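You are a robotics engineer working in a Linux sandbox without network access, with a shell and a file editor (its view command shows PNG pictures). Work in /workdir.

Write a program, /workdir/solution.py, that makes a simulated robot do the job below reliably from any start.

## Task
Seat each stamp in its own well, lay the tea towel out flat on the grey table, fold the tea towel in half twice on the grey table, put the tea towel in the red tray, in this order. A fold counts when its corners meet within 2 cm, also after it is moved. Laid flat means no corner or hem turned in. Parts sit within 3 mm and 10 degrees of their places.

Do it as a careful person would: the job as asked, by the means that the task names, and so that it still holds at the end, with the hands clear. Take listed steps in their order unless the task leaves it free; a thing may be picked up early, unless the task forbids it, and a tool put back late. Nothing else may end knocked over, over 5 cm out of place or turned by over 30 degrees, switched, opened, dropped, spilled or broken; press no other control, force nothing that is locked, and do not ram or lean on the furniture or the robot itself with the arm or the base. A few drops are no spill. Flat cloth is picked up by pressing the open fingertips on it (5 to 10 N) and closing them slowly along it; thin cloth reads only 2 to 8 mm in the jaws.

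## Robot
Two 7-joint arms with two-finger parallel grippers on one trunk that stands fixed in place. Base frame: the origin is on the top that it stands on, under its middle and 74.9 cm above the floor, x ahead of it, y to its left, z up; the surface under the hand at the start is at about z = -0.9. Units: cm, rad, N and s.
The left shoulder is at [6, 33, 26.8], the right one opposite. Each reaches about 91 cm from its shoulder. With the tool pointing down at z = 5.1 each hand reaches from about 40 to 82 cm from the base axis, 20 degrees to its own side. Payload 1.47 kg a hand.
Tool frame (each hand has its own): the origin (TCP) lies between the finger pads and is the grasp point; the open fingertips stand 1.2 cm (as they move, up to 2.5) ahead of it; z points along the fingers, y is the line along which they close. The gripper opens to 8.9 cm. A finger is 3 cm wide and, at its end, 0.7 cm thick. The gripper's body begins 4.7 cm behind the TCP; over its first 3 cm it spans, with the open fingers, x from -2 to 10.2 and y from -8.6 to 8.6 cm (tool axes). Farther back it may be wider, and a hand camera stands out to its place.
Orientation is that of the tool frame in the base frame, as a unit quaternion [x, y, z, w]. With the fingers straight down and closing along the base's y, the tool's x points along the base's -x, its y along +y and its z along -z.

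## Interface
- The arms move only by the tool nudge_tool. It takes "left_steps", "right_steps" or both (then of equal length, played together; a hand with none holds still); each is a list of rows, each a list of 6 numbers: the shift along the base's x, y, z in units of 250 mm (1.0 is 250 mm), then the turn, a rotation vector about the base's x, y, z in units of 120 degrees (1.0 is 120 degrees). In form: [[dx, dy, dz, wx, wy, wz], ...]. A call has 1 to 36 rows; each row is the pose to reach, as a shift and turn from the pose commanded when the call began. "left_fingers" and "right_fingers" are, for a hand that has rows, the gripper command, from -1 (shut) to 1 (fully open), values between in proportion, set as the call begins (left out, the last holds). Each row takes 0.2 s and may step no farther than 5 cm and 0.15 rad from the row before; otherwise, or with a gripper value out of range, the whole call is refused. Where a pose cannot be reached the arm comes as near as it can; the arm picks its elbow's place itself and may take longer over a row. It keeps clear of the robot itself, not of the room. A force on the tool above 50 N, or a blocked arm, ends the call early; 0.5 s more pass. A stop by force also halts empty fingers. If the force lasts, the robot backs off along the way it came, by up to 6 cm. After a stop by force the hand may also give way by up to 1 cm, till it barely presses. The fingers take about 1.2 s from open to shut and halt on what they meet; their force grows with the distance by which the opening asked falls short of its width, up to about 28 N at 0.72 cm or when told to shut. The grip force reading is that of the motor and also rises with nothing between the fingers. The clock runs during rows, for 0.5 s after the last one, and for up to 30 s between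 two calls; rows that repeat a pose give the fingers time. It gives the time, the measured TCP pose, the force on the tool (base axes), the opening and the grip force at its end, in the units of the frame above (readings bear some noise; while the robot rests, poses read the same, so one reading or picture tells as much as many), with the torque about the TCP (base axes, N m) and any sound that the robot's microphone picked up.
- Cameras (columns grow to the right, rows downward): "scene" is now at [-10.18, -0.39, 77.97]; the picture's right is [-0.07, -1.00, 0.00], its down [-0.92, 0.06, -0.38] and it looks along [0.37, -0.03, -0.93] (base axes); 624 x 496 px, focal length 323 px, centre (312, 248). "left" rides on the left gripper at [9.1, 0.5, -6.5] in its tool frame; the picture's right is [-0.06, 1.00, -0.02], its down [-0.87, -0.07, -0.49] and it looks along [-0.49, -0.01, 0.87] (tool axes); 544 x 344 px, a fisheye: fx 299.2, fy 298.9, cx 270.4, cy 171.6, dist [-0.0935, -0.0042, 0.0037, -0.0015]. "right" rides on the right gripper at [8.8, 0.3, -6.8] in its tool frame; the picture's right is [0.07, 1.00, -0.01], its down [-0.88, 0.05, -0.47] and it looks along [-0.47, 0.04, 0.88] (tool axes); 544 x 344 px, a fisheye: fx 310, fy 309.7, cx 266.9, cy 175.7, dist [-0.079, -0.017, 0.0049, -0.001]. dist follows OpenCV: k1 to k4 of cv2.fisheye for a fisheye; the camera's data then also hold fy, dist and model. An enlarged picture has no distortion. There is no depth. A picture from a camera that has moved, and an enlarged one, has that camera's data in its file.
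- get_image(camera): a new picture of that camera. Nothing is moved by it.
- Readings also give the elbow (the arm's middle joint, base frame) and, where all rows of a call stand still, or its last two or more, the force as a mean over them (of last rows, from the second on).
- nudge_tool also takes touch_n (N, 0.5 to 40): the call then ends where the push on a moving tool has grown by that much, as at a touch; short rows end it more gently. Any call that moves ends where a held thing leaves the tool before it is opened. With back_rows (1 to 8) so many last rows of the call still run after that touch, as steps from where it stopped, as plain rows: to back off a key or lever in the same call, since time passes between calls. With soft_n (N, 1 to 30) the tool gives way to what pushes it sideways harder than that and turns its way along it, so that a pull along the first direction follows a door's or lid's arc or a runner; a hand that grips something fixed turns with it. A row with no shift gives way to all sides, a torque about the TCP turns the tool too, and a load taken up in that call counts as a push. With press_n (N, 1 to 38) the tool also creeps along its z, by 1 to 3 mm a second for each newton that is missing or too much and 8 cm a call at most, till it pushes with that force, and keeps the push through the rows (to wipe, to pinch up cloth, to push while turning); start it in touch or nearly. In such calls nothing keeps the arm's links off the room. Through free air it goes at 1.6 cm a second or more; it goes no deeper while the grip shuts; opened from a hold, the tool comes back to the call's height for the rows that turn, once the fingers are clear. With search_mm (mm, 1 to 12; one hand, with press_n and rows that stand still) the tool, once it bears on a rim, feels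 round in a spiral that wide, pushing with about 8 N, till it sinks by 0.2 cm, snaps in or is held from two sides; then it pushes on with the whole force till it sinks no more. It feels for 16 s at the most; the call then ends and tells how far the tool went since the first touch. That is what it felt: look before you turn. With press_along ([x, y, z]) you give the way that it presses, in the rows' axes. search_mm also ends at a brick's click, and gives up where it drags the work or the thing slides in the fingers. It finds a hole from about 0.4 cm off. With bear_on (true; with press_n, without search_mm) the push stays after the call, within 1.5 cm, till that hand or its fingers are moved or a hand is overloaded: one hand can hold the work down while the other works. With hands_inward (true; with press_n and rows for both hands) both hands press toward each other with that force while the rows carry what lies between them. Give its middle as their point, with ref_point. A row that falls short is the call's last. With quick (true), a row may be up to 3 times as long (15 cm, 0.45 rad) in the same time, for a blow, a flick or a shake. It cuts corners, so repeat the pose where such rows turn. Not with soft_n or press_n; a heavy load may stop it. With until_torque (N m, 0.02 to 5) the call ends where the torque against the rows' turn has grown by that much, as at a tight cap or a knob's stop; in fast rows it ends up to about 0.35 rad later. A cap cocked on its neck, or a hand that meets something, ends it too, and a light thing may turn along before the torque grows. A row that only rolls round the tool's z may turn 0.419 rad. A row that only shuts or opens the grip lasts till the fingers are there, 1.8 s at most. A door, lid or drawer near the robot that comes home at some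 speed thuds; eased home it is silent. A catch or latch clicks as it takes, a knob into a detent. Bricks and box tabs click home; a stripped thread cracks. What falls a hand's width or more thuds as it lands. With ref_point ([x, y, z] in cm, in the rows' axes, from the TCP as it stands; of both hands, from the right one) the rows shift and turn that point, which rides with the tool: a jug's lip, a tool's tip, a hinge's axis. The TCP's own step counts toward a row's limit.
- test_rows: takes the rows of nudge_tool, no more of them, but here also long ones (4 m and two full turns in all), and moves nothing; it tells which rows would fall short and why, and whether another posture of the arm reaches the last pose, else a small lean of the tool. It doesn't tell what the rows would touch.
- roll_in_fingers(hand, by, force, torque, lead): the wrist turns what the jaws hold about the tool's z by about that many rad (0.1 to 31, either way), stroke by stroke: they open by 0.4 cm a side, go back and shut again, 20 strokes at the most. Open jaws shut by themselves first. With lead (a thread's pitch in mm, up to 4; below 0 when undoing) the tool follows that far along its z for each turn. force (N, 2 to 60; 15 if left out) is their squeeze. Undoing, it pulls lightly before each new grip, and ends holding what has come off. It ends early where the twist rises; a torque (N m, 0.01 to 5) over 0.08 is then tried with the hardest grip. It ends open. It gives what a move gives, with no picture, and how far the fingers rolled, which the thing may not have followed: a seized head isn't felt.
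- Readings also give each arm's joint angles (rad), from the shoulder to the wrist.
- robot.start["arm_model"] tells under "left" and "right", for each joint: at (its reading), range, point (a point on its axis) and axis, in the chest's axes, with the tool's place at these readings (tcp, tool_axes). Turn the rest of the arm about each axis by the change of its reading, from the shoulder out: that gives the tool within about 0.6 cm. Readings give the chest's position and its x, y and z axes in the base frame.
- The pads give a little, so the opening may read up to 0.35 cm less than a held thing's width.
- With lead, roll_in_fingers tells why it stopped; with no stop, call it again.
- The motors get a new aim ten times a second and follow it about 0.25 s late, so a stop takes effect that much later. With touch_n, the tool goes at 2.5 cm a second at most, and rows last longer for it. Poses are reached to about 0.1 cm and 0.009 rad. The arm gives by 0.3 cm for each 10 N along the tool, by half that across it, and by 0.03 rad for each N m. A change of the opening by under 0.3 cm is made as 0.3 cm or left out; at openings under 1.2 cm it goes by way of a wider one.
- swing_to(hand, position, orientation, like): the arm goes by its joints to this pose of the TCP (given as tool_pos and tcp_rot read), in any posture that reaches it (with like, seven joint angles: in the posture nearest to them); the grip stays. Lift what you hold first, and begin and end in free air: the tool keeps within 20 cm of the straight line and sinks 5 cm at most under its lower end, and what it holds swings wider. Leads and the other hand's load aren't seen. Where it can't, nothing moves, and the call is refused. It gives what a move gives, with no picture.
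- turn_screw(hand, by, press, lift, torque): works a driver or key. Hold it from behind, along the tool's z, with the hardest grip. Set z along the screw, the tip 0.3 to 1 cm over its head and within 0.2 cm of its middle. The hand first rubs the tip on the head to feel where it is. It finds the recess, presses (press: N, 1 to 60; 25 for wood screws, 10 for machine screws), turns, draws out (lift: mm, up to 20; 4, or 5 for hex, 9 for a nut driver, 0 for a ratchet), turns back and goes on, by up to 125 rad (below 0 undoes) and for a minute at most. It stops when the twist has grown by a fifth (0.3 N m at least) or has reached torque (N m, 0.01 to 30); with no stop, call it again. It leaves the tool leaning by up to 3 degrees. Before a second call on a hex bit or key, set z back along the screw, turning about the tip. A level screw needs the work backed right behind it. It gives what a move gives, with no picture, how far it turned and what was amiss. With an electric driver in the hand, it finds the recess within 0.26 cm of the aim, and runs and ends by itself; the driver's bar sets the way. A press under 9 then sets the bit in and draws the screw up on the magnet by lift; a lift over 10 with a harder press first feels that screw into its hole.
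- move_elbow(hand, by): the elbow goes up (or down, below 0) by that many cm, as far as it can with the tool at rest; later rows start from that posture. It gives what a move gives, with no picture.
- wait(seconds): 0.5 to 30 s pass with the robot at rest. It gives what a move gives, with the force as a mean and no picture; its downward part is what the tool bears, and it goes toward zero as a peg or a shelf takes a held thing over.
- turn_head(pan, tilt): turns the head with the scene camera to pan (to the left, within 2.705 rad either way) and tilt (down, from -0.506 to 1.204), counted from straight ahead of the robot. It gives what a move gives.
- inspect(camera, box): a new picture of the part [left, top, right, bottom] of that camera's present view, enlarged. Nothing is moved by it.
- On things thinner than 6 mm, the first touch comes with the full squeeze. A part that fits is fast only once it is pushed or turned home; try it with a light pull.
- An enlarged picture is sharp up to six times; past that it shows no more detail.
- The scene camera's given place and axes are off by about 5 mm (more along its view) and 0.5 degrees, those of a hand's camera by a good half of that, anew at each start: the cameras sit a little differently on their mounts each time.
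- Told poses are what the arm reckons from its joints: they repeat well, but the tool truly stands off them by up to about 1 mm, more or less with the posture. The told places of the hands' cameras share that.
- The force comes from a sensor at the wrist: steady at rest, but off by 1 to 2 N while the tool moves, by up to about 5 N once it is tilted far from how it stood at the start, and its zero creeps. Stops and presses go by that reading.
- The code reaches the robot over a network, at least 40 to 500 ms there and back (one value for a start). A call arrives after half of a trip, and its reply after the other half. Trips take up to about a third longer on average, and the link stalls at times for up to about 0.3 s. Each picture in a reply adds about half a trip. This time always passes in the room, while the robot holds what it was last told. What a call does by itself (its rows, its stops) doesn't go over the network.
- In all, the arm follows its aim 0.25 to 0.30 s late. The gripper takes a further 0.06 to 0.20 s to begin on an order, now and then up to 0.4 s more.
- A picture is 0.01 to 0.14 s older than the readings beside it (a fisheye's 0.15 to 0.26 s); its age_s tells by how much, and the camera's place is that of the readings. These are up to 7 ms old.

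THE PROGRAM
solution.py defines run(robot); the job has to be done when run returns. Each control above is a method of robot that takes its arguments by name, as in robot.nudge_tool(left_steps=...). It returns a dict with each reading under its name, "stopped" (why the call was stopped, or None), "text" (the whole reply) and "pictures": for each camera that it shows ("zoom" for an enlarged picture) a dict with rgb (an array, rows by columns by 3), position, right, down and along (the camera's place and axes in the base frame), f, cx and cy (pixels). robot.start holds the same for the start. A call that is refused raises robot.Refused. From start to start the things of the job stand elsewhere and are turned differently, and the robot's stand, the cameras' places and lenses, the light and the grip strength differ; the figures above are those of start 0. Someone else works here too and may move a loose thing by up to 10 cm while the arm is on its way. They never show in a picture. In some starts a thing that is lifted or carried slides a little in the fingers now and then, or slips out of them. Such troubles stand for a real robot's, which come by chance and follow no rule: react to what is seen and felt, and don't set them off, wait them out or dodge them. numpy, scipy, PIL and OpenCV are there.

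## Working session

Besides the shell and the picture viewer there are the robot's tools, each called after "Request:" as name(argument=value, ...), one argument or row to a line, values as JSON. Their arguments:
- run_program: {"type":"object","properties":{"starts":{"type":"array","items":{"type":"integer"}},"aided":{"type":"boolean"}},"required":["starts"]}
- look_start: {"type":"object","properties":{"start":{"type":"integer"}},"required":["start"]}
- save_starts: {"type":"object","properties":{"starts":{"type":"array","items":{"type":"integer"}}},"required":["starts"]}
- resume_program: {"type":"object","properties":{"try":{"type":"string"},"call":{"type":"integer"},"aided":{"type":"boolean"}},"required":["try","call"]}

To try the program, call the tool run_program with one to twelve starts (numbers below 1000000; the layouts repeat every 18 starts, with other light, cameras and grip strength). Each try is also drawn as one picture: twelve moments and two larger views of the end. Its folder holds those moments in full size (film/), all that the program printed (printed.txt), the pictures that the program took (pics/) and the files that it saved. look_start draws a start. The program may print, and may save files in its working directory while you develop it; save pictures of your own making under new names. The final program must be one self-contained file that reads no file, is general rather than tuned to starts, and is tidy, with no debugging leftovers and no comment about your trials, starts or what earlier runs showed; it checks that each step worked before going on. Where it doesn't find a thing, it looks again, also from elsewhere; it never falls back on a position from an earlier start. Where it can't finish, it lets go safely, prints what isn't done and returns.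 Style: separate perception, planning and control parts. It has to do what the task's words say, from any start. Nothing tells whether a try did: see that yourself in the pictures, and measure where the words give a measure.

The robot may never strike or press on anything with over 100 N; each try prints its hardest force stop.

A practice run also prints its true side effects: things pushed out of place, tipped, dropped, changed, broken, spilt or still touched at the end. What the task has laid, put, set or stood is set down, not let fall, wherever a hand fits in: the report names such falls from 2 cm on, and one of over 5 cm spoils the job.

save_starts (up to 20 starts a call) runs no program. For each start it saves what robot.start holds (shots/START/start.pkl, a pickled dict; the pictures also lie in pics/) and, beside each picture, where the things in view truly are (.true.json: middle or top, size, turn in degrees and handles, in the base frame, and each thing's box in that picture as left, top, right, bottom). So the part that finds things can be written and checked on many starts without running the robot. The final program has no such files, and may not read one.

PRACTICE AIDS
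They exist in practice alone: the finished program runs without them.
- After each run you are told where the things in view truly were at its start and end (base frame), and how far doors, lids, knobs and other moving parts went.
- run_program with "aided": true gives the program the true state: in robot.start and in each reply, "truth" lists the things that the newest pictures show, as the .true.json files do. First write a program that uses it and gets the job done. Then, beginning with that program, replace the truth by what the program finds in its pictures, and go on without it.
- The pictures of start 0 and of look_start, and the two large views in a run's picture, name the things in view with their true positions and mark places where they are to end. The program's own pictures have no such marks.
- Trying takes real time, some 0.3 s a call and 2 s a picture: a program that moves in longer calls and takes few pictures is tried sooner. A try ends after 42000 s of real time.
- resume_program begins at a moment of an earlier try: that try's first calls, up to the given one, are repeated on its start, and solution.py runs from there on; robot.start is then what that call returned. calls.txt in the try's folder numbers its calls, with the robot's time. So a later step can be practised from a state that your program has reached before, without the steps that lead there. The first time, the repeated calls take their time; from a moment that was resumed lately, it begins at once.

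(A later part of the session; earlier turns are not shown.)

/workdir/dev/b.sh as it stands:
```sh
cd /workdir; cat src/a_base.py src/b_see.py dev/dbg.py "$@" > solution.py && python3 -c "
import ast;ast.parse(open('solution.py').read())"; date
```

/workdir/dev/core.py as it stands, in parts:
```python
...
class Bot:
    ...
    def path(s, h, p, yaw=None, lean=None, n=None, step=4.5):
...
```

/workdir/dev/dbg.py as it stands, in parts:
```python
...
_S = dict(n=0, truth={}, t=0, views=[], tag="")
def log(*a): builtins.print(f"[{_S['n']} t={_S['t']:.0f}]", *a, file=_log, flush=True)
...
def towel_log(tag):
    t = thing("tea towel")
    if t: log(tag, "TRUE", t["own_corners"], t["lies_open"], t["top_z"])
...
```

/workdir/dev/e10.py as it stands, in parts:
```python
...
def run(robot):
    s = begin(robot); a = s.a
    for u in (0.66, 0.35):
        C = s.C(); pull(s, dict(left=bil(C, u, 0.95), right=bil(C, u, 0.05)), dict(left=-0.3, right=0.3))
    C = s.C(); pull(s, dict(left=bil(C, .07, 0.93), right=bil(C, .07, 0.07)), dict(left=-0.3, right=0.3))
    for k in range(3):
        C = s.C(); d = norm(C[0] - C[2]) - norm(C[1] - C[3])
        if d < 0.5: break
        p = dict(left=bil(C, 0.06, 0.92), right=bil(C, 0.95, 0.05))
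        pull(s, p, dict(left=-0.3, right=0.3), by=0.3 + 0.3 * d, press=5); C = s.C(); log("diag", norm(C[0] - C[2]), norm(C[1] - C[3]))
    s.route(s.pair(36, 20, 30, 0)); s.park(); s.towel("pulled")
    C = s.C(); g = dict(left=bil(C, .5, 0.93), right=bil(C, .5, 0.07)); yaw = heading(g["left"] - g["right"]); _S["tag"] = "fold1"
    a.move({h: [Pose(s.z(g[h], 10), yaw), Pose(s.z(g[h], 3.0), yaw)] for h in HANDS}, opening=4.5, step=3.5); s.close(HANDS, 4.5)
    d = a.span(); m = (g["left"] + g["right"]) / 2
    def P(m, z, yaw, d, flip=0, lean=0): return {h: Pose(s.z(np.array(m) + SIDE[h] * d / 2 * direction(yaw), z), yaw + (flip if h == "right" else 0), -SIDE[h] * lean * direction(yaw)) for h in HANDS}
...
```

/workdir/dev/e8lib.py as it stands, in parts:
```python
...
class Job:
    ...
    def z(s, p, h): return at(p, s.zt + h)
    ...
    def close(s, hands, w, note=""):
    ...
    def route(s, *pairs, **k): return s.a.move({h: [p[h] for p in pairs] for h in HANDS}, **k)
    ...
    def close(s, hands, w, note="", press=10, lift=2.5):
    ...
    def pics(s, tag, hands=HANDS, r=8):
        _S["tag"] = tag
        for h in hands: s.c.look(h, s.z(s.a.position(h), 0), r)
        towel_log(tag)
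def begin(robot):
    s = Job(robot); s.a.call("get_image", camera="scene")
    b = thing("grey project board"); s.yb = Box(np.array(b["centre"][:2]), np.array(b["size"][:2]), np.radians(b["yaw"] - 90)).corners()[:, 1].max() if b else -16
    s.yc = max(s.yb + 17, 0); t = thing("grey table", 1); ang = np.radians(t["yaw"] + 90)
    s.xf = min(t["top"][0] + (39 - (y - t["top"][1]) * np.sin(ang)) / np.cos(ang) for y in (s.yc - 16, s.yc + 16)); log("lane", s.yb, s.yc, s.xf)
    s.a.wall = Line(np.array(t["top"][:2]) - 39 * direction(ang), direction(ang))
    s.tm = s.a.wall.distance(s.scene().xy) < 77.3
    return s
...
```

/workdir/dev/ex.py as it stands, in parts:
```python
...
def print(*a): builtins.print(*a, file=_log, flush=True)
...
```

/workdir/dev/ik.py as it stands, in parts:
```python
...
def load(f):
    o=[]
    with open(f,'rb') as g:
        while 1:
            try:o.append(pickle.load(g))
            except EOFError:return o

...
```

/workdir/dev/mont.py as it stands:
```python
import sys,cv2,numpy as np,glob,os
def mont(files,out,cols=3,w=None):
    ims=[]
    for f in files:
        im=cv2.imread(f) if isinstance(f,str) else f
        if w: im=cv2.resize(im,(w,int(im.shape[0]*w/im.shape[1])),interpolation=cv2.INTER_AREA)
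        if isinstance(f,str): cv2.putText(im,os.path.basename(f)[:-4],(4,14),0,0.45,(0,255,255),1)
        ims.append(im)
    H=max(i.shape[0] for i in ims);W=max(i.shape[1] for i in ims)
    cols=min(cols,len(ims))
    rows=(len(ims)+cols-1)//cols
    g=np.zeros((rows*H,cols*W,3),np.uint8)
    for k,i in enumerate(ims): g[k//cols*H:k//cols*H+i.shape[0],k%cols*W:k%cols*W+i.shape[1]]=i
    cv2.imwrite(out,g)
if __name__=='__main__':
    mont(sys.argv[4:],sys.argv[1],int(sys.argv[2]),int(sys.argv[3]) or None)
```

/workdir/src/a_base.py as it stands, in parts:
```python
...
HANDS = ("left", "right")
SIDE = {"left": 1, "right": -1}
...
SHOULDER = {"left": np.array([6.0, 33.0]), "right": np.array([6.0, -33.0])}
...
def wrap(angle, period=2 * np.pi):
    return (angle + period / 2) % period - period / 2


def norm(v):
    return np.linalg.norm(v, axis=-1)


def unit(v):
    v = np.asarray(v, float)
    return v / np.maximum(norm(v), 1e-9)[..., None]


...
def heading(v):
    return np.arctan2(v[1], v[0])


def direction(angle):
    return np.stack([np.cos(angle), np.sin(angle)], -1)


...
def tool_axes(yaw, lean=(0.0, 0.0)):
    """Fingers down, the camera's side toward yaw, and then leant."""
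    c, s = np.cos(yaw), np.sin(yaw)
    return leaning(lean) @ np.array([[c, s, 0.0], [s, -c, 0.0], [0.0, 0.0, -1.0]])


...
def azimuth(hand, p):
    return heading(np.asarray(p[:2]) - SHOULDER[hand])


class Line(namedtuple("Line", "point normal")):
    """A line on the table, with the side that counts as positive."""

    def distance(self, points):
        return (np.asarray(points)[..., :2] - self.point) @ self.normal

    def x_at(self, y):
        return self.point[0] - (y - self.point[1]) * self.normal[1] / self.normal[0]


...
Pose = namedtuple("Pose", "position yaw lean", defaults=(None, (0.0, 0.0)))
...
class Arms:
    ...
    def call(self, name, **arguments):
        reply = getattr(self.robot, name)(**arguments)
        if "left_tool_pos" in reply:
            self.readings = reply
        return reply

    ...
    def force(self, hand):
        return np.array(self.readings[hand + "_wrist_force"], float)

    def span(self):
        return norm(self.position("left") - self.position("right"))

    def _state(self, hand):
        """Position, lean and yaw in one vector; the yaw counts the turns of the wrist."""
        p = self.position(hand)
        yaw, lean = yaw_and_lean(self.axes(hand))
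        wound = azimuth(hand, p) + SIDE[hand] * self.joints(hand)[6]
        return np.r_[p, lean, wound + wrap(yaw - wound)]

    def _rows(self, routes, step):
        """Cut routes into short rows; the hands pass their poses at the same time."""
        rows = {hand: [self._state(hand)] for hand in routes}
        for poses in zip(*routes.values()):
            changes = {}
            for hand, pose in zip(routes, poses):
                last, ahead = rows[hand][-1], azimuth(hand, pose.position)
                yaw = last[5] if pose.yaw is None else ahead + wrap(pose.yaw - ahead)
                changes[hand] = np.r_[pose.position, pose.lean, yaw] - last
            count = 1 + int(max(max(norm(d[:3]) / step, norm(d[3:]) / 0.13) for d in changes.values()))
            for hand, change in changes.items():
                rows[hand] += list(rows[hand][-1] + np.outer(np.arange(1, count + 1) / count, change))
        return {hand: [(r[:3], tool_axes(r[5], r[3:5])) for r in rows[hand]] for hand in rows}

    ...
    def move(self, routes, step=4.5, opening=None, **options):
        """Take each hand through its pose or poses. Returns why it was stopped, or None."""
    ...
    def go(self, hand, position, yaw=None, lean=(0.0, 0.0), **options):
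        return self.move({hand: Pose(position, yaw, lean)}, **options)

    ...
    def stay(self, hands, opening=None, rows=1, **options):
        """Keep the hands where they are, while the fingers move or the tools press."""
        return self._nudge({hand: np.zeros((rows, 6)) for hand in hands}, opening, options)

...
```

```bash
cd /workdir; cat runs/015_start2/log.txt | cut -c1-260; python3 dev/vw.py 15 2 "." 2 600; cat dev/dm.py dev/ik.py
```

```text
[4 t=0] lane -15.817484754355075 1.1825152456449253 58.808867778142805
[10 t=142] pull [array([ 0.4, -1. ,  2. ]), array([-0.2,  2.9,  4.1])] TRUE [[13.6, -13.2, 0.8], [54.9, -10.2, -0.3], [54.2, 19.1, 0.7], [14.2, 15.0, 1.6]] 0.91 1.6
[15 t=147] pull [array([ 0.5, -2.3,  2.4]), array([0. , 3. , 3.7])] TRUE [[13.2, -13.3, 0.7], [54.8, -10.2, -0.3], [54.1, 18.9, 0.7], [14.0, 16.0, 1.5]] 0.92 1.5
[20 t=153] pull [array([ 0.3, -2.2,  4.1]), array([0.4, 2.4, 3.9])] TRUE [[13.0, -13.7, 0.5], [54.8, -10.2, -0.3], [54.1, 18.8, 0.8], [13.2, 17.0, 0.3]] 0.93 0.8
[24 t=159]   STOP stopped in row 1 (left hand): the arm was blocked (arm near the robot's body); the commanded pose is now the measured one
[25 t=159] pull [array([ 1.1, -0.7,  3.8]), array([-1.3,  0.5,  4.4])] TRUE [[13.0, -13.7, 0.6], [55.7, -10.9, -0.3], [54.0, 19.0, 0.7], [12.2, 17.3, -0.3]] 0.96 0.7
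[25 t=159] diag 52.443207377123684 51.84100693466515
[26 t=161]   SHORT right [53.48 -9.54  2.6 ] 0.3 at [53.59 -9.46  4.24] 0.3 pull run
[30 t=163] pull [array([ 0.4, -0.2,  0.8]), array([-0.1,  0. ,  0.3])] TRUE [[13.0, -13.7, 0.6], [55.2, -10.7, -0.3], [54.0, 18.9, 0.7], [12.2, 17.3, -0.3]] 0.95 0.7
[30 t=163] diag 52.38091255409741 51.31276644267
[31 t=164]   SHORT right [53.03 -9.37  2.6 ] 0.3 at [53.44 -9.52  7.01] 0.3 pull run
[35 t=167] pull [array([ 0.3, -0.3,  0.9]), array([-0.3,  0. , -0.1])] TRUE [[13.0, -13.7, 0.6], [55.2, -10.7, -0.3], [54.0, 18.9, 0.7], [12.2, 17.3, -0.3]] 0.95 0.7
[35 t=167] diag 52.38091255409741 51.31276644267
[36 t=168]   SHORT left [36.   16.18 19.6 ] 0 at [14.81 14.95  2.34] -0.31 route run
[36 t=168]   SHORT right [ 36.   -13.82  19.6 ] 0 at [ 51.19 -10.32  11.85] 0.26 route run
[37 t=169]   SHORT left [46.  30.  23.6] 0.6 at [14.81 14.95  2.35] -0.31 park run
[37 t=169]   SHORT right [ 46.  -30.   23.6] -0.6 at [ 50.6  -12.2   13.03] 0.17 park run
[38 t=169] pulled TRUE [[13.0, -13.7, 0.6], [55.2, -10.7, -0.3], [54.0, 18.9, 0.7], [12.2, 17.3, -0.3]] 0.95 0.7
[38 t=169]    seen 1263 [([13.9, -14.1], 0.82, 'r'), ([55.9, -10.9], 0.88, 'l'), ([56.2, 18.1], 0.54, 'r'), ([28.0, 16.5], 0.27, 'r'), ([27.3, 15.6], 0.3, 'l'), ([13.3, 17.5], 0.09, 'r')]
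[39 t=170]   SHORT left [33.17 15.98  2.6 ] 1.6037876523554166 at [14.8  14.95  2.34] -0.31 run <module>
[39 t=170]   SHORT right [ 34.03 -10.08   2.6 ] 1.6037876523554166 at [ 49.53 -12.15  12.83] 0.27 run <module>
[45 t=182] PINCH fold1 bis w 4.5 l z0 2.74 closed 0.0 23.1 lifted 0.0 21.8 dt 12.1
[45 t=182] PINCH fold1 bis w 4.5 r z0 12.8 closed 0.0 22.5 lifted 0.0 22.2 dt 12.1
2
import sys,pickle,cv2
sys.path.insert(0,'dev')
from mont import mont
ims=[]
for s in sys.argv[3].split(','):
    D=pickle.load(open(f'runs/007_start{s}/data.pkl','rb'))['views']
    for k in sys.argv[4].split(','): ims.append(D[k]['rgb'][...,::-1].copy())
mont(ims,'out/m.png',int(sys.argv[1]),int(sys.argv[2]) or None)
import pickle,glob,numpy as np
from scipy.spatial.transform import Rotation as R
np.set_printoptions(precision=2,suppress=True)
st=pickle.load(open('shots/0/start.pkl','rb'));AM=st['arm_model']
def load(f):
    o=[]
    with open(f,'rb') as g:
        while 1:
            try:o.append(pickle.load(g))
            except EOFError:return o

def fk(h,q):
    m=AM[h];Rm=np.eye(3);t=np.array([0,0,26.79]);P=[];A=[]
    for p,a,d in zip(np.array(m['point']),np.array(m['axis']),q-np.array(m['at'])):
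        P.append(Rm@p+t);A.append(Rm@a);r=R.from_rotvec(a*d).as_matrix();t=t+Rm@(p-r@p);Rm=Rm@r
    return Rm@m['tcp']+t,Rm@np.array(m['tool_axes']).T,np.array(P),np.array(A)
def follow(h,q,rows,W):
    q=np.array(q);p0,R0,_,_=fk(h,q);E=[];last=np.zeros(6)
    for row in np.array(rows):
        for u in (.5,1):
            r=last+(row-last)*u
            for it in range(2):
                p,Rm,P,A=fk(h,q);J=np.vstack([np.cross(A,p-P).T/100,A.T])
                e=np.r_[(p0+r[:3]*25-p)/100,(R.from_rotvec(r[3:]*np.radians(120))*R.from_matrix(R0@Rm.T)).as_rotvec()]
                q=q+W*(J.T@np.linalg.solve(J*W@J.T+1e-5*np.eye(6),e))
        last=row;E.append(P[3])
    return q,np.array(E)
if __name__=='__main__':
  for h in('left','right'):
    D=[]
    for f in glob.glob('runs/011_start[29]/moves.pkl'):
        for m in load(f):
            rows=m['args'].get(h+'_steps')
            if not rows or m['after']['stopped'] or len(rows)<4 or 'press_n' in m['args']: continue
            q0=np.array(m['before'][h+'_joint angles']);q1=np.array(m['after'][h+'_joint angles'])
            q,E=follow(h,q0,rows,np.ones(7));D.append((np.linalg.norm(E[-1]-m['after'][h+'_elbow']),m['n'],q0[:3],q1[:3],q[:3],E[-1],m['after'][h+'_elbow']))
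    D.sort(key=lambda d:-d[0]);print(h,len(D),np.percentile([d[0] for d in D],[50,75,90]))
    for d in D[:5]: print(*d)
```

View /workdir/out/m.png

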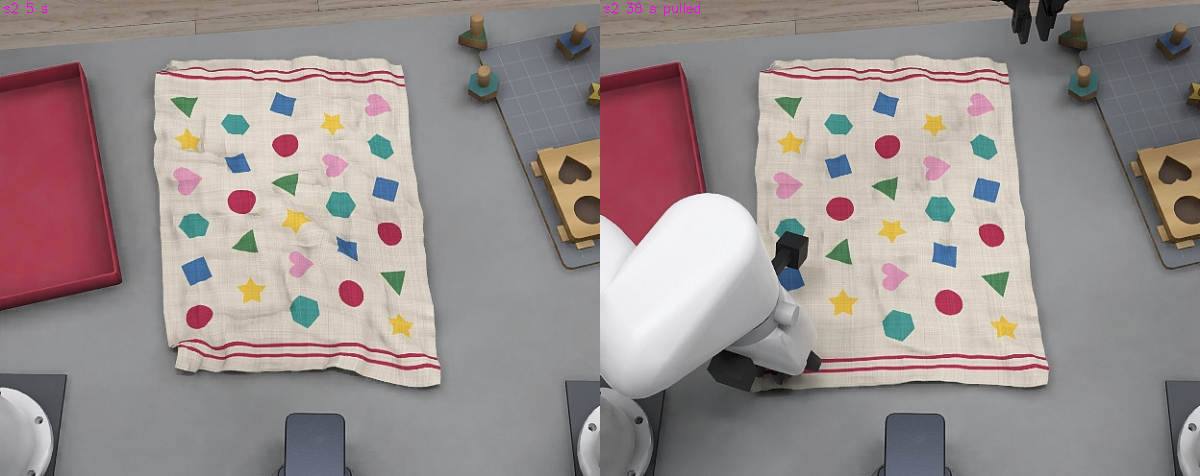

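```bash
cd /workdir && python3 - <<'E'
import sys; sys.path.insert(0,'dev')
from ik import *
for m in load('runs/015_start2/moves.pkl'):
    if 16<=m['n']<=37:
        a=m['after']; print(m['n'],a['left_tool_pos'],a['left_joint angles'],a['left_elbow'],a['text'][:230].split('t:')[0].replace('\n',' '))
for m in load('runs/013_start2/moves.pkl'):
    if 21<=m['n']<=26:
        a=m['after']; print(m['n'],a['left_tool_pos'],a['left_joint angles'],a['left_elbow'],a['text'][:230].split('t:')[0].replace('\n',' '))
E
```

```text
16 [16.8, 14.08, 2.6] [1.047, -0.382, 0.003, 3.129, 0.019, 0.398, 0.733] [2.91, 38.31, 55.9] 
17 [16.8, 14.08, 2.36] [1.049, -0.367, 0.003, 3.131, 0.021, 0.379, 0.733] [3.19, 37.91, 56.0] 
18 [16.92, 15.34, 2.34] [1.016, -0.417, 0.003, 3.17, -0.002, 0.389, 0.721] [2.19, 39.0, 55.71] 
19 [16.88, 15.63, 6.11] [0.77, -0.703, 0.393, 3.142, 0.387, 0.707, 0.476] [-6.39, 42.2, 52.3] 
21 [15.64, 14.58, 2.58] [0.846, -0.45, 0.417, 3.156, 0.431, 0.436, 0.532] [-1.2, 37.89, 55.29] 
22 [15.63, 14.57, 2.32] [0.846, -0.429, 0.417, 3.156, 0.435, 0.414, 0.532] [-0.78, 37.51, 55.41] 
23 [14.8, 14.96, 2.32] [0.874, -0.468, 0.443, 3.175, 0.48, 0.438, 0.529] [-1.51, 38.5, 55.11] 
24 [14.81, 14.94, 2.35] [0.873, -0.469, 0.443, 3.175, 0.48, 0.44, 0.529] [-1.51, 38.5, 55.11] 
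26 [14.81, 14.94, 2.34] [0.873, -0.469, 0.443, 3.175, 0.48, 0.44, 0.529] [-1.51, 38.5, 55.11] 
27 [14.81, 14.94, 2.34] [0.873, -0.469, 0.443, 3.175, 0.48, 0.44, 0.529] [-1.51, 38.5, 55.11] 
28 [14.81, 14.94, 2.34] [0.873, -0.469, 0.443, 3.175, 0.48, 0.44, 0.529] [-1.51, 38.5, 55.11] 
29 [14.81, 14.95, 2.34] [0.873, -0.469, 0.443, 3.175, 0.48, 0.44, 0.529] [-1.51, 38.5, 55.11] 
31 [14.81, 14.95, 2.34] [0.873, -0.469, 0.443, 3.175, 0.48, 0.44, 0.529] [-1.51, 38.5, 55.11] 
32 [14.81, 14.95, 2.34] [0.873, -0.469, 0.443, 3.175, 0.48, 0.44, 0.529] [-1.51, 38.5, 55.11] 
33 [14.81, 14.95, 2.34] [0.873, -0.469, 0.443, 3.175, 0.48, 0.44, 0.529] [-1.51, 38.5, 55.11] 
34 [14.81, 14.95, 2.34] [0.873, -0.469, 0.443, 3.175, 0.48, 0.44, 0.529] [-1.51, 38.5, 55.11] 
36 [14.81, 14.95, 2.34] [0.873, -0.469, 0.443, 3.175, 0.48, 0.44, 0.529] [-1.51, 38.5, 55.11] 
37 [14.81, 14.95, 2.35] [0.873, -0.469, 0.443, 3.175, 0.48, 0.44, 0.529] [-1.51, 38.5, 55.11] 
21 [15.35, 14.48, 2.6] [0.976, -0.438, 0.223, 3.161, 0.234, 0.424, 0.668] [0.7, 38.79, 55.49] 
22 [15.43, 14.39, 2.36] [0.974, -0.415, 0.222, 3.159, 0.234, 0.401, 0.667] [1.02, 38.29, 55.7] 
23 [17.3, 13.13, 4.32] [0.66, -0.532, 0.569, 3.117, 0.757, 0.511, 0.309] [-4.5, 37.48, 54.29] 
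24 [16.92, 14.03, 7.61] [0.668, -0.789, 0.497, 3.121, 0.614, 0.775, 0.394] [-9.3, 41.91, 50.68] 
26 [35.98, 16.18, 19.78] [0.147, -0.421, 0.34, 2.519, 0.162, 1.028, 0.377] [-1.61, 32.4, 55.59] 
```

```bash
cd /workdir && python3 - <<'E'
import sys; sys.path.insert(0,'dev')
from ik import *
for m in load('runs/015_start2/moves.pkl'):
    if m['n'] in (18,19,23,24,26,37):
        a=m['after']; print(m['n'],[l[:300] for l in a['text'].split('\n') if not l.startswith(('left_','right_','chest','head','t:'))])
E
```

```text
18 ["left joints allow a turn about the tool's z of: [3.491, 0.0]", "right joints allow a turn about the tool's z of: [1.92, -4.712]"]
19 ["left joints allow a turn about the tool's z of: [4.538, -0.175]", "right joints allow a turn about the tool's z of: [2.094, -4.712]"]
23 ["left joints allow a turn about the tool's z of: [3.316, -2.967]", "right joints allow a turn about the tool's z of: [3.491, -3.84]"]
24 ["left joints allow a turn about the tool's z of: [0.0, 0.0]", "right joints allow a turn about the tool's z of: [3.491, -3.84]", 'stops so far: 1', "stopped in row 1 (left hand): the arm was blocked (arm near the robot's body); the commanded pose is now the measured one"]
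26 ["left hand out of reach, approached as far as the arm can: row 1 (row 1: the arm would meet the robot's body; short by 1.9 cm and 0.0 rad)", "left joints allow a turn about the tool's z of: [0.0, 0.0]", "right joints allow a turn about the tool's z of: [3.491, -3.84]", 'stops so far: 1']
37 ["left hand out of reach, approached as far as the arm can: row 1 (row 1: the arm would meet the robot's body; short by 4.1 cm and 0.087 rad)", "left joints allow a turn about the tool's z of: [0.0, 0.0]", "right joints allow a turn about the tool's z of: [2.793, -3.316]", 'stops so far: 1']
```

```bash
cd /workdir && python3 - <<'E'
s=open('src/a_base.py').read()
s=s.replace('''class Line(namedtuple''','''def reach_lean(hand, p):
    """The lean that keeps the arm off its own base when near, and off its full length when far."""
    out = p[:2] - SHOULDER[hand]
    farthest = 7.6 + np.sqrt(62.5 ** 2 - min(p[2] - 2, 58) ** 2)
    return unit(out) * (norm(out) - np.clip(norm(out), 27, farthest)) / 24


class Line(namedtuple''')
s=s.replace('''        return np.r_[p, lean, wound + wrap(yaw - wound)]''','''        return np.r_[p, lean - reach_lean(hand, p), wound + wrap(yaw - wound)]''')
s=s.replace('''[(r[:3], tool_axes(r[5], r[3:5])) for r in rows[hand]] for hand in rows}''','''[(r[:3], tool_axes(r[5], r[3:5] + reach_lean(hand, r))) for r in rows[hand]] for hand in rows}''')
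open('src/a_base.py','w').write(s)
s=open('dev/e10.py').read()
s=s.replace('''    for k in range(3):
        C = s.C(); d =''','''    C = s.C(); u = unit(C[2] - C[0]); y = heading(u); a.move({"right": Pose(s.z((40, -25), 15), 0)}); a.move({"left": [Pose(s.z(C[2] - 4 * u, 7), y), Pose(s.z(C[2] - 4 * u, 2.95), y)]}, opening=0.5); s.pics("ear0", ["left"], 6)
    a.go("left", s.z(C[2] + 5 * u, 2.95), y, step=1); a.go("left", s.z(C[2] + 4 * u, 9), y); s.pics("ear1", ["left"], 8)
    for k in range(3):
        C = s.C(); d =''')
open('dev/e10.py','w').write(s)
E
sh dev/b.sh dev/e8lib.py dev/e10.py
```

```text
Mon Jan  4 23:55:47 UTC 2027
```

Request:
resume_program(
  try="012_start2",
  call=89,
  aided=true,
)

```text
start 2: the program crashed; ended at 156 s after 22 calls; force stops 0; side effects: none; picture: runs/016_start2/film.png
truly, at the start (base frame, cm): yellow star stamp middle [49.7, -34.0, 2.2], turned 21.0 degrees; green triangle stamp middle [58.6, -19.7, 1.9], turned 123.0 degrees; red round stamp middle [49.4, -40.4, 2.2], turned -21.0 degrees; blue square stamp middle [57.6, -31.6, 2.2], turned -57.0 degrees; teal hexagon stamp middle [51.3, -19.8, 1.9], turned -162.0 degrees; pink heart stamp middle [59.4, -39.6, 2.2], turned 71.0 degrees; tea towel middle [39.2, 2.0, 1.4], its own corners [[27.4, -6.5, -0.3], [43.1, -2.3, -0.3], [45.6, 11.1, -0.3], [32.5, 9.3, -0.1]], 27% lying open; grey table top [21.4, 0.0, -0.4], turned -84.0 degrees; red tray top [35.9, 33.0, 0.0], turned -75.0 degrees; wooden stamp holder middle [37.9, -35.3, 0.9], turned 105.0 degrees; grey project board middle [44.7, -33.5, 0.1], turned 105.0 degrees; red tray middle [35.9, 33.0, 1.0], turned 105.0 degrees
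truly, at the end (base frame, cm): yellow star stamp middle [49.7, -34.0, 2.2], turned 21.0 degrees; green triangle stamp middle [58.6, -19.7, 1.9], turned 123.0 degrees; red round stamp middle [49.4, -40.4, 2.2], turned -21.0 degrees; blue square stamp middle [57.6, -31.6, 2.2], turned -57.0 degrees; teal hexagon stamp middle [51.3, -19.8, 1.9], turned -162.0 degrees; pink heart stamp middle [59.4, -39.6, 2.2], turned 71.0 degrees; tea towel middle [34.0, 2.6, -0.1], its own corners [[13.2, -14.6, 0.3], [54.8, -10.2, -0.3], [53.8, 18.6, 0.8], [12.7, 15.8, 0.4]], 92% lying open; grey table top [21.4, 0.0, -0.4], turned -84.0 degrees; red tray top [36.1, 36.2, 0.0], turned -75.0 degrees; wooden stamp holder middle [37.9, -35.3, 0.9], turned 105.0 degrees; grey project board middle [44.7, -33.5, 0.1], turned 105.0 degrees; red tray middle [36.1, 36.2, 1.0], turned 105.0 degrees
Traceback (most recent call last):
  File "solution.py", line 757, in run
    C = s.C(); u = unit(C[2] - C[0]); y = heading(u); a.move({"right": Pose(s.z((40, -25), 15), 0)}); a.move({"left": [Pose(s.z(C[2] - 4 * u, 7), y), Pose(s.z(C[2] - 4 * u, 2.95), y)]}, opening=0.5); s.pics("ear0", ["left"], 6)
                                                                                                      ~~~~~~^^^^^^^^^^^^^^^^^^^^^^^^^^^^^^^^^^^^^^^^^^^^^^^^^^^^^^^^^^^^^^^^^^^^^^^^^^^^^^^^^^^^^^^^^^
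  File "solution.py", line 549, in _move
    s = _move0(self, routes, *a, **k)
  File "solution.py", line 244, in move
    stopped = self._nudge({hand: s[:count] for hand, s in steps.items()}, opening, options)
  File "solution.py", line 268, in _nudge
    return self.call("nudge_tool", **arguments, **options)["stopped"]
           ~~~~~~~~~^^^^^^^^^^^^^^^^^^^^^^^^^^^^^^^^^^^^^^
  File "solution.py", line 534, in _call
    r = _call0(self, name, **k)
  File "solution.py", line 165, in call
    reply = getattr(self.robot, name)(**arguments)
Refused: row 1 steps farther than a row can; nothing moved
```

```bash
cd /workdir && python3 - <<'E'
s=open('src/a_base.py').read()
s=s.replace('''    out = p[:2] - SHOULDER[hand]
    farthest = 7.6 + np.sqrt(62.5 ** 2 - min(p[2] - 2, 58) ** 2)
    return unit(out) * (norm(out) - np.clip(norm(out), 27, farthest)) / 24
''','''    out = p[..., :2] - SHOULDER[hand]
    farthest = 7.6 + np.sqrt(62.5 ** 2 - np.minimum(p[..., 2] - 2, 58) ** 2)
    return unit(out) * (norm(out) - np.clip(norm(out), 27, farthest))[..., None] / 24
''')
old=s[s.index("            changes = {}\n"):s.index("        return {hand: [(r[:3], tool_axes")]
new='''            legs, effort, shares = {}, np.full(40, 1e-6), np.linspace(0, 1, 41)
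            for hand, pose in zip(routes, poses):
                last, ahead = rows[hand][-1], azimuth(hand, pose.position)
                yaw = last[5] if pose.yaw is None else ahead + wrap(pose.yaw - ahead)
                legs[hand] = np.r_[pose.position, pose.lean, yaw] - last
                fine = last + np.outer(shares, legs[hand])
                fine[:, 3:5] += reach_lean(hand, fine)
                steps = np.diff(fine, axis=0)
                effort = np.max([effort, norm(steps[:, :3]) / step, norm(steps[:, 3:]) / 0.13], 0)
            effort = np.r_[0, np.cumsum(effort)]
            shares = np.interp(np.linspace(0, effort[-1], 2 + int(effort[-1]))[1:], effort, shares)
            for hand, leg in legs.items():
                rows[hand] += list(rows[hand][-1] + np.outer(shares, leg))
'''
s=s.replace(old,new)
open('src/a_base.py','w').write(s)
E
sh dev/b.sh dev/e8lib.py dev/e10.py
```

```text
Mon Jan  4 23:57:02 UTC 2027
```

Request:
resume_program(
  try="012_start2",
  call=89,
  aided=true,
)

```text
start 2: the program ran to its end; ended at 276 s after 103 calls; force stops 0; side effects: none; picture: runs/017_start2/film.png
truly, at the start (base frame, cm): yellow star stamp middle [49.7, -34.0, 2.2], turned 21.0 degrees; green triangle stamp middle [58.6, -19.7, 1.9], turned 123.0 degrees; red round stamp middle [49.4, -40.4, 2.2], turned -21.0 degrees; blue square stamp middle [57.6, -31.6, 2.2], turned -57.0 degrees; teal hexagon stamp middle [51.3, -19.8, 1.9], turned -162.0 degrees; pink heart stamp middle [59.4, -39.6, 2.2], turned 71.0 degrees; tea towel middle [39.2, 2.0, 1.4], its own corners [[27.4, -6.5, -0.3], [43.1, -2.3, -0.3], [45.6, 11.1, -0.3], [32.5, 9.3, -0.1]], 27% lying open; grey table top [21.4, 0.0, -0.4], turned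 -84.0 degrees; red tray top [35.9, 33.0, 0.0], turned -75.0 degrees; wooden stamp holder middle [37.9, -35.3, 0.9], turned 105.0 degrees; grey project board middle [44.7, -33.5, 0.1], turned 105.0 degrees; red tray middle [35.9, 33.0, 1.0], turned 105.0 degrees
truly, at the end (base frame, cm): yellow star stamp middle [49.7, -34.0, 2.2], turned 21.0 degrees; green triangle stamp middle [58.6, -19.7, 1.9], turned 123.0 degrees; red round stamp middle [49.4, -40.4, 2.2], turned -21.0 degrees; blue square stamp middle [57.6, -31.6, 2.2], turned -57.0 degrees; teal hexagon stamp middle [51.3, -19.8, 1.9], turned -162.0 degrees; pink heart stamp middle [59.4, -39.6, 2.2], turned 71.0 degrees; tea towel middle [36.8, 0.2, 0.2], its own corners [[45.3, -9.6, -0.1], [43.4, -9.6, -0.3], [44.6, -9.4, 0.9], [45.6, -9.0, 0.1]], 26% lying open; grey table top [21.4, 0.0, -0.4], turned -84.0 degrees; red tray top [36.1, 36.2, 0.0], turned -75.0 degrees; grey project board middle [44.7, -33.5, 0.1], turned 105.0 degrees; wooden stamp holder middle [37.9, -35.3, 0.9], turned 105.0 degrees; red tray middle [36.1, 36.2, 1.0], turned 105.0 degrees
```

```bash
cd /workdir; cat runs/017_start2/log.txt | cut -c1-220; python3 dev/vw.py 17 2 "." 6 300
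```

```text
[4 t=0] lane -15.817484754355075 1.1825152456449253 58.808867778142805
[10 t=141] pull [array([ 0. , -2.7,  3.3]), array([-0.4,  3.2,  4. ])] TRUE [[13.6, -13.2, 0.8], [54.9, -10.4, -0.3], [54.2, 18.9, 0.8], [14.1, 15.1, 1.6]] 0.91 1.6
[15 t=147] pull [array([ 0.1, -2.9,  3.1]), array([-0.1,  2.6,  3.7])] TRUE [[13.3, -13.3, 0.7], [54.8, -10.4, -0.3], [54.1, 18.7, 0.7], [14.0, 16.0, 1.5]] 0.92 1.5
[20 t=153] pull [array([-0.1, -0.4,  1. ]), array([-0.1,  1.2,  4.2])] TRUE [[13.3, -14.5, 0.4], [54.8, -10.4, -0.3], [53.7, 18.6, 0.8], [13.0, 16.3, 0.1]] 0.93 0.8
[23 t=158] ear0 TRUE [[13.3, -14.5, 0.4], [54.8, -10.4, -0.3], [53.7, 18.5, 0.9], [13.0, 16.3, 0.1]] 0.93 0.9
[26 t=162] ear1 TRUE [[13.3, -14.4, 0.4], [54.8, -10.4, -0.3], [54.3, 18.9, 0.4], [13.0, 16.3, 0.1]] 0.93 0.6
[31 t=169] pull [array([ 0.9, -0.4,  5. ]), array([-1.4,  0.6,  5.2])] TRUE [[13.2, -14.3, 0.4], [55.5, -11.0, -0.3], [54.3, 19.0, 0.4], [12.5, 16.7, -0.2]] 0.95 0.6
[31 t=169] diag 52.89706986213886 51.14968230595377
[36 t=173] pull [array([ 0.9, -0.7,  5.3]), array([-0.7,  0. ,  3.3])] TRUE [[13.2, -14.3, 0.4], [55.9, -11.2, -0.3], [54.3, 19.1, 0.4], [12.2, 16.9, -0.2]] 0.96 0.5
[36 t=173] diag 52.960079305076576 51.95478803729258
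[41 t=178] pull [array([ 1.1, -0.6,  3.5]), array([-1.2,  0.3,  3.5])] TRUE [[13.2, -14.2, 0.4], [56.1, -11.3, -0.3], [54.3, 19.2, 0.4], [12.1, 16.9, -0.3]] 0.97 0.5
[41 t=178] diag 52.96007930507657 52.26126672785496
[44 t=182] pulled TRUE [[13.2, -14.2, 0.4], [56.1, -11.3, -0.3], [54.3, 19.2, 0.4], [12.1, 16.9, -0.3]] 0.97 0.5
[44 t=182]    seen 1363 [([14.0, -14.4], 0.83, 'r'), ([56.7, -11.5], 0.88, 'l'), ([56.3, 18.8], 0.61, 'r'), ([12.5, 17.1], 0.77, 'l')]
[52 t=197] PINCH fold1 bis w 4.5 l z0 2.48 closed 0.25 28.1 lifted 0.25 27.9 dt 9.6
[52 t=197] PINCH fold1 bis w 4.5 r z0 2.52 closed 0.28 3.1 lifted 0.28 3.6 dt 9.6
[63 t=219] fold1 TRUE [[22.2, -8.6, 0.0], [24.1, -9.0, 0.0], [54.6, -7.0, 0.4], [53.4, -7.8, -0.3]] 0.5 1.9
[63 t=219]    seen 704 [([22.9, -8.3], 0.75, 'l'), ([55.1, -7.3], 0.88, 'r'), ([55.3, 13.7], 0.28, 'r'), ([23.5, 12.8], 0.24, 'l')]
[64 t=222] at [38.01 10.71  2.9 ] [38.55 -6.09  2.9 ]
[66 t=222] pre2 TRUE [[22.2, -8.6, 0.0], [24.1, -9.0, 0.0], [54.6, -7.0, 0.4], [53.4, -7.8, -0.3]] 0.5 1.0
[72 t=234] PINCH pre2 bis w 4.5 l z0 2.54 closed 0.31 4.1 lifted 0.28 3.0 dt 11.8
[72 t=234] PINCH pre2 bis w 4.5 r z0 2.6 closed 0.45 8.2 lifted 0.45 8.0 dt 11.8
[74 t=234] lift2 TRUE [[25.4, -9.4, -0.1], [27.3, -9.5, 0.0], [51.9, -7.5, 0.5], [51.9, -7.9, -0.3]] 0.43 4.0
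[78 t=237] hang2 TRUE [[43.3, -14.1, 2.9], [43.1, -14.3, 5.3], [45.4, -12.4, 3.4], [44.2, -13.0, 2.7]] 0.1 18.8
[81 t=242] down2 TRUE [[37.1, -13.0, -0.3], [34.2, -14.0, -0.1], [37.4, -12.7, 0.7], [37.7, -13.1, -0.1]] 0.24 2.9
[85 t=245] free2 TRUE [[37.1, -12.8, -0.3], [34.3, -13.8, -0.1], [37.5, -12.7, 0.6], [37.7, -12.9, -0.1]] 0.26 2.7
[87 t=249] fold2 TRUE [[37.1, -12.8, -0.3], [34.3, -13.8, -0.1], [37.5, -12.7, 0.6], [37.7, -12.9, -0.1]] 0.26 2.7
[87 t=249]    seen 357 [([22.6, -13.5], 0.72, 'l'), ([38.0, -13.0], 0.84, 'r'), ([40.4, 7.3], 0.26, 'r'), ([22.9, 7.7], 0.29, 'l')]
[90 t=253] re TRUE [[37.1, -12.8, -0.3], [34.3, -13.8, -0.1], [37.5, -12.7, 0.6], [37.7, -12.9, -0.1]] 0.26 2.7
[90 t=253] F [ 0.  -0.3 -0.1] [ 0.2 -0.2  0.2]
[91 t=259] regrip [(0.45, 7.5), (0.36, 27.7)]
[93 t=259] re2 TRUE [[37.2, -12.6, -0.2], [34.4, -13.6, 0.0], [37.4, -12.2, 0.8], [37.6, -12.4, 0.0]] 0.24 3.8
[96 t=262] hang3 TRUE [[35.7, -12.5, 4.1], [35.2, -12.5, 5.6], [36.8, -11.9, 5.2], [36.1, -11.9, 4.3]] 0.08 21.3
[103 t=276] moved TRUE [[45.3, -9.6, -0.1], [43.4, -9.6, -0.3], [44.6, -9.4, 0.9], [45.6, -9.0, 0.1]] 0.26 2.8
[103 t=276]    seen 352 [([30.4, -10.9], 0.92, 'l'), ([46.2, -9.6], 0.82, 'r'), ([46.9, 11.1], 0.21, 'r'), ([29.6, 10.6], 0.05, 'r')]
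23
```

View /workdir/out/m.png

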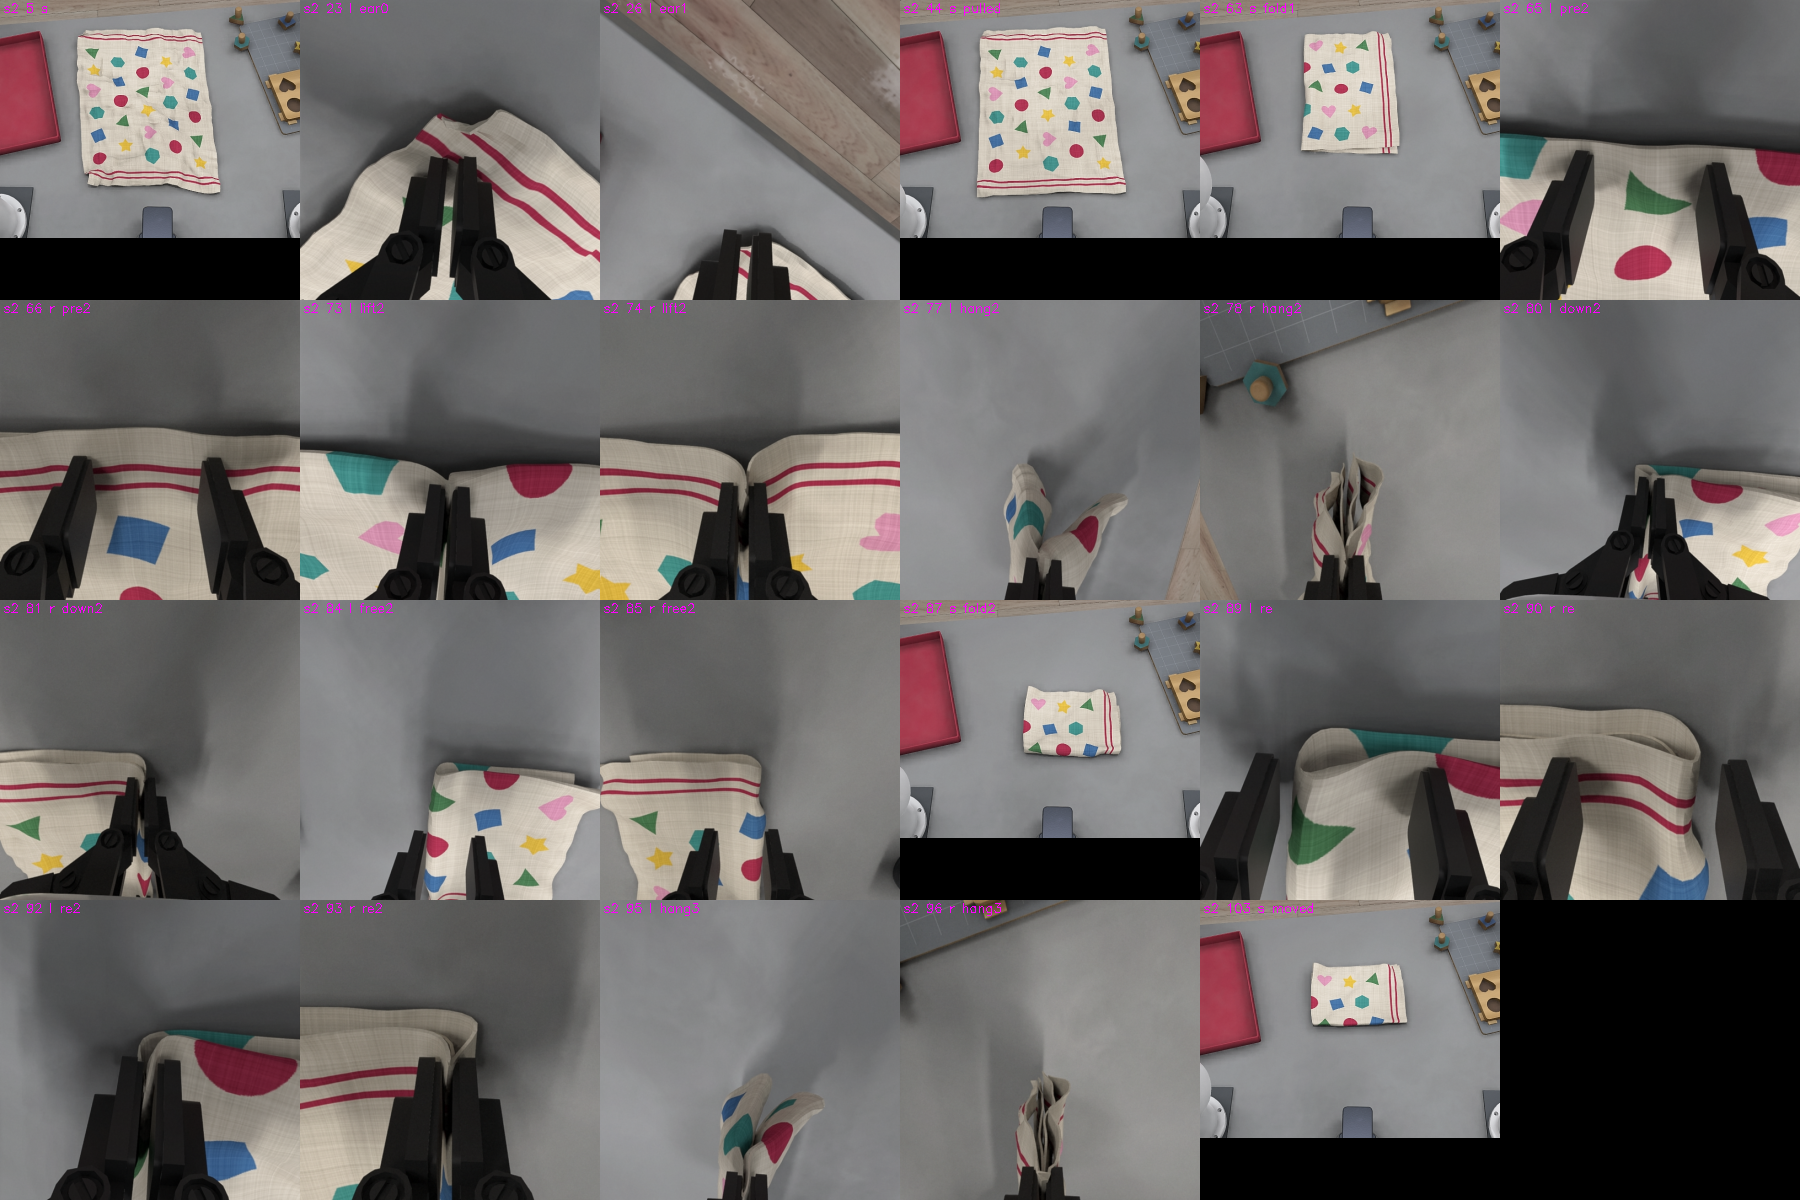

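```bash
cd /workdir
python3 - <<'E'
import sys; sys.path.insert(0,'dev')
from ik import *
for m in load('runs/017_start2/moves.pkl'):
    if 46<=m['n']<=52 or 64<=m['n']<=72:
        a=m['after']; print(m['n'],a['t'],*[(a[h+'_tool_pos'],a[h+'_wrist_force'],a[h+'_ft_torque'][1],a[h+'_grip_width'],a[h+'_grasp_force']) for h in('left','right')])
E
cat > dev/e11.py <<'E'
def bil(C, u, v): return (C[0] * (1 - v) + C[3] * v) * (1 - u) + (C[1] * (1 - v) + C[2] * v) * u
def run(robot):
    s = begin(robot); a = s.a
    C = s.C(); g = dict(left=bil(C, .5, 0.93), right=bil(C, .5, 0.07)); yaw = heading(g["left"] - g["right"]); _S["tag"] = "fold1"
    a.move({h: [Pose(s.z(g[h], 10), yaw), Pose(s.z(g[h], 3.0), yaw)] for h in HANDS}, opening=4.5, step=3.5); s.close(HANDS, 4.5)
    d = a.span() + 0.7; m = (g["left"] + g["right"]) / 2
    def P(m, z, yaw, d, tilt=0): return {h: Pose(s.z(np.array(m) + SIDE[h] * d / 2 * np.cos(tilt) * direction(yaw), z + SIDE[h] * d / 2 * np.sin(tilt)), yaw) for h in HANDS}
    def rep(tag):
        a.stay(HANDS, rows=4); a.call("get_image", camera="left"); C = s.C(); towel_log(f"{tag} off {C[1,1]-C[0,1]:.1f} {C[2,1]-C[3,1]:.1f} common {C[:,1].mean()-m[1]:.1f} F {a.force('left')[1]}")
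    yaw = np.pi / 2; s.route(P(m, 33, yaw, d), step=3); rep("hang"); a.stay(HANDS, rows=10); rep("wait")
    def shake(v, amps):
        rows = [list(np.r_[np.array(v) * k / 25, 0, 0, 0]) for k in amps]; log(a.call("nudge_tool", left_steps=rows, right_steps=rows, quick=True)["stopped"])
    shake((0, 0, 1), [7, -5, 7, -5, 7, -5, 0]); rep("vshake")
    s.route(P(m, 33, yaw, d, 0.25), P(m, 33, yaw, d, -0.12), P(m, 33, yaw, d), step=1.5); rep("tilt15")
    s.route(P(m, 33, yaw, d, 0.25), P(m, 33, yaw, d, 0.5), step=1.5); rep("at30"); s.route(P(m, 33, yaw, d, 0.2), P(m, 33, yaw, d, -0.3), P(m, 33, yaw, d, 0.15), P(m, 33, yaw, d), step=1.5); rep("tilt30")
    shake((1, 0, 0), [4, -4, 4, -4, 4, -4, 0]); rep("xshake")
    shake((0, 1, 0), [5, -5, 5, -5, 4, -4, 3, -2, 1, 0]); rep("yshake")
    shake((0, 1, 0), [7, 7, -7, -7, 7, 7, -6, -6, 4, 4, -3, -3, 2, 2, -1, -1, 0]); rep("yshake2"); s.pics("end", r=20)
E
sh dev/b.sh dev/e8lib.py dev/e11.py
```

```text
46 187.6 ([33.26, 15.86, 2.54], [0.2, -0.1, -0.4], 0.02, 4.51, 0.0) ([34.51, -10.58, 2.54], [0.0, 0.2, 0.3], -0.02, 4.51, 0.0)
47 190.0 ([33.53, 15.7, 2.08], [0.0, 0.4, 12.9], 0.02, 4.51, 3.6) ([34.7, -10.52, 2.12], [-0.9, -2.0, 12.9], 0.17, 4.48, 2.3)
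48 192.1 ([33.39, 15.78, 2.28], [-1.3, 0.6, 12.2], 0.01, 1.12, 1.3) ([34.69, -10.45, 2.32], [-0.5, -1.2, 10.4], 0.06, 1.09, 1.2)
49 193.8 ([33.44, 15.76, 2.25], [0.0, 0.0, 9.0], 0.0, 0.53, 0.0) ([34.73, -10.47, 2.28], [0.0, -0.1, 9.3], 0.0, 0.31, 3.7)
50 195.2 ([33.29, 15.85, 2.25], [0.8, -0.5, 2.5], 0.0, 0.25, 27.4) ([34.68, -10.48, 2.29], [1.0, -0.1, 3.8], -0.01, 0.28, 4.4)
51 196.2 ([33.29, 15.85, 2.25], [0.8, -0.5, 2.5], -0.01, 0.25, 28.1) ([34.68, -10.48, 2.29], [0.8, 0.0, 3.6], -0.04, 0.28, 3.1)
52 197.2 ([33.19, 15.87, 4.7], [0.0, -0.2, -0.2], 0.0, 0.25, 27.9) ([34.53, -10.67, 4.56], [-0.4, -0.3, -0.1], -0.05, 0.28, 3.6)
64 222.1 ([38.01, 10.71, 2.9], [0.1, -0.3, 0.1], 0.0, 4.56, 0.1) ([38.55, -6.09, 2.9], [0.1, -0.2, 0.0], 0.01, 4.48, 0.2)
67 224.3 ([38.23, 10.62, 2.14], [-1.2, 1.0, 11.9], 0.1, 4.51, 1.7) ([38.68, -6.04, 2.2], [-1.5, -1.3, 11.3], 0.1, 4.56, 2.0)
68 230.0 ([38.3, 10.54, 2.33], [-0.8, -0.5, 9.0], 0.03, 1.09, 2.5) ([38.72, -5.92, 2.41], [-0.4, -0.1, 9.8], -0.01, 1.09, 0.0)
69 231.0 ([38.31, 10.59, 2.3], [0.8, -1.0, 7.4], 0.0, 0.39, 6.3) ([38.7, -5.9, 2.38], [-0.6, 0.1, 9.4], 0.01, 0.48, 8.4)
70 231.8 ([38.06, 10.66, 2.3], [0.4, -1.8, 2.6], -0.02, 0.31, 5.1) ([38.64, -5.93, 2.39], [0.8, 0.9, 3.6], 0.0, 0.45, 8.0)
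71 232.9 ([38.06, 10.66, 2.3], [0.4, -1.9, 2.6], -0.01, 0.31, 4.1) ([38.64, -5.93, 2.39], [0.8, 1.0, 3.6], 0.0, 0.45, 8.2)
72 233.9 ([38.01, 10.75, 4.68], [-0.3, -0.4, 0.0], -0.06, 0.28, 3.0) ([38.48, -6.12, 4.64], [0.0, 0.6, 0.0], -0.01, 0.45, 8.0)
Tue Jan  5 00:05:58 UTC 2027
```

Request:
resume_program(
  try="012_start2",
  call=89,
  aided=true,
)

```text
start 2: the program ran to its end; ended at 191 s after 42 calls; force stops 0; side effects: tea towel is still touched; picture: runs/018_start2/film.png
truly, at the start (base frame, cm): yellow star stamp middle [49.7, -34.0, 2.2], turned 21.0 degrees; green triangle stamp middle [58.6, -19.7, 1.9], turned 123.0 degrees; red round stamp middle [49.4, -40.4, 2.2], turned -21.0 degrees; blue square stamp middle [57.6, -31.6, 2.2], turned -57.0 degrees; teal hexagon stamp middle [51.3, -19.8, 1.9], turned -162.0 degrees; pink heart stamp middle [59.4, -39.6, 2.2], turned 71.0 degrees; tea towel middle [39.2, 2.0, 1.4], its own corners [[27.4, -6.5, -0.3], [43.1, -2.3, -0.3], [45.6, 11.1, -0.3], [32.5, 9.3, -0.1]], 27% lying open; grey table top [21.4, 0.0, -0.4], turned -84.0 degrees; red tray top [35.9, 33.0, 0.0], turned -75.0 degrees; wooden stamp holder middle [37.9, -35.3, 0.9], turned 105.0 degrees; grey project board middle [44.7, -33.5, 0.1], turned 105.0 degrees; red tray middle [35.9, 33.0, 1.0], turned 105.0 degrees
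truly, at the end (base frame, cm): yellow star stamp middle [49.7, -34.0, 2.2], turned 21.0 degrees; green triangle stamp middle [58.6, -19.7, 1.9], turned 123.0 degrees; red round stamp middle [49.4, -40.4, 2.2], turned -21.0 degrees; blue square stamp middle [57.6, -31.6, 2.2], turned -57.0 degrees; teal hexagon stamp middle [51.3, -19.8, 1.9], turned -162.0 degrees; pink heart stamp middle [59.4, -39.6, 2.2], turned 71.0 degrees; tea towel middle [34.2, 3.4, 20.6], its own corners [[34.2, -12.4, 9.8], [34.7, -9.5, 10.3], [32.2, 19.0, 11.6], [30.2, 17.0, 11.8]], 9% lying open; grey table top [21.4, 0.0, -0.4], turned -84.0 degrees; red tray top [36.1, 36.2, 0.0], turned -75.0 degrees; red tray middle [36.1, 36.2, 1.0], turned 105.0 degrees; wooden stamp holder middle [37.9, -35.3, 0.9], turned 105.0 degrees; grey project board middle [44.7, -33.5, 0.1], turned 105.0 degrees
```

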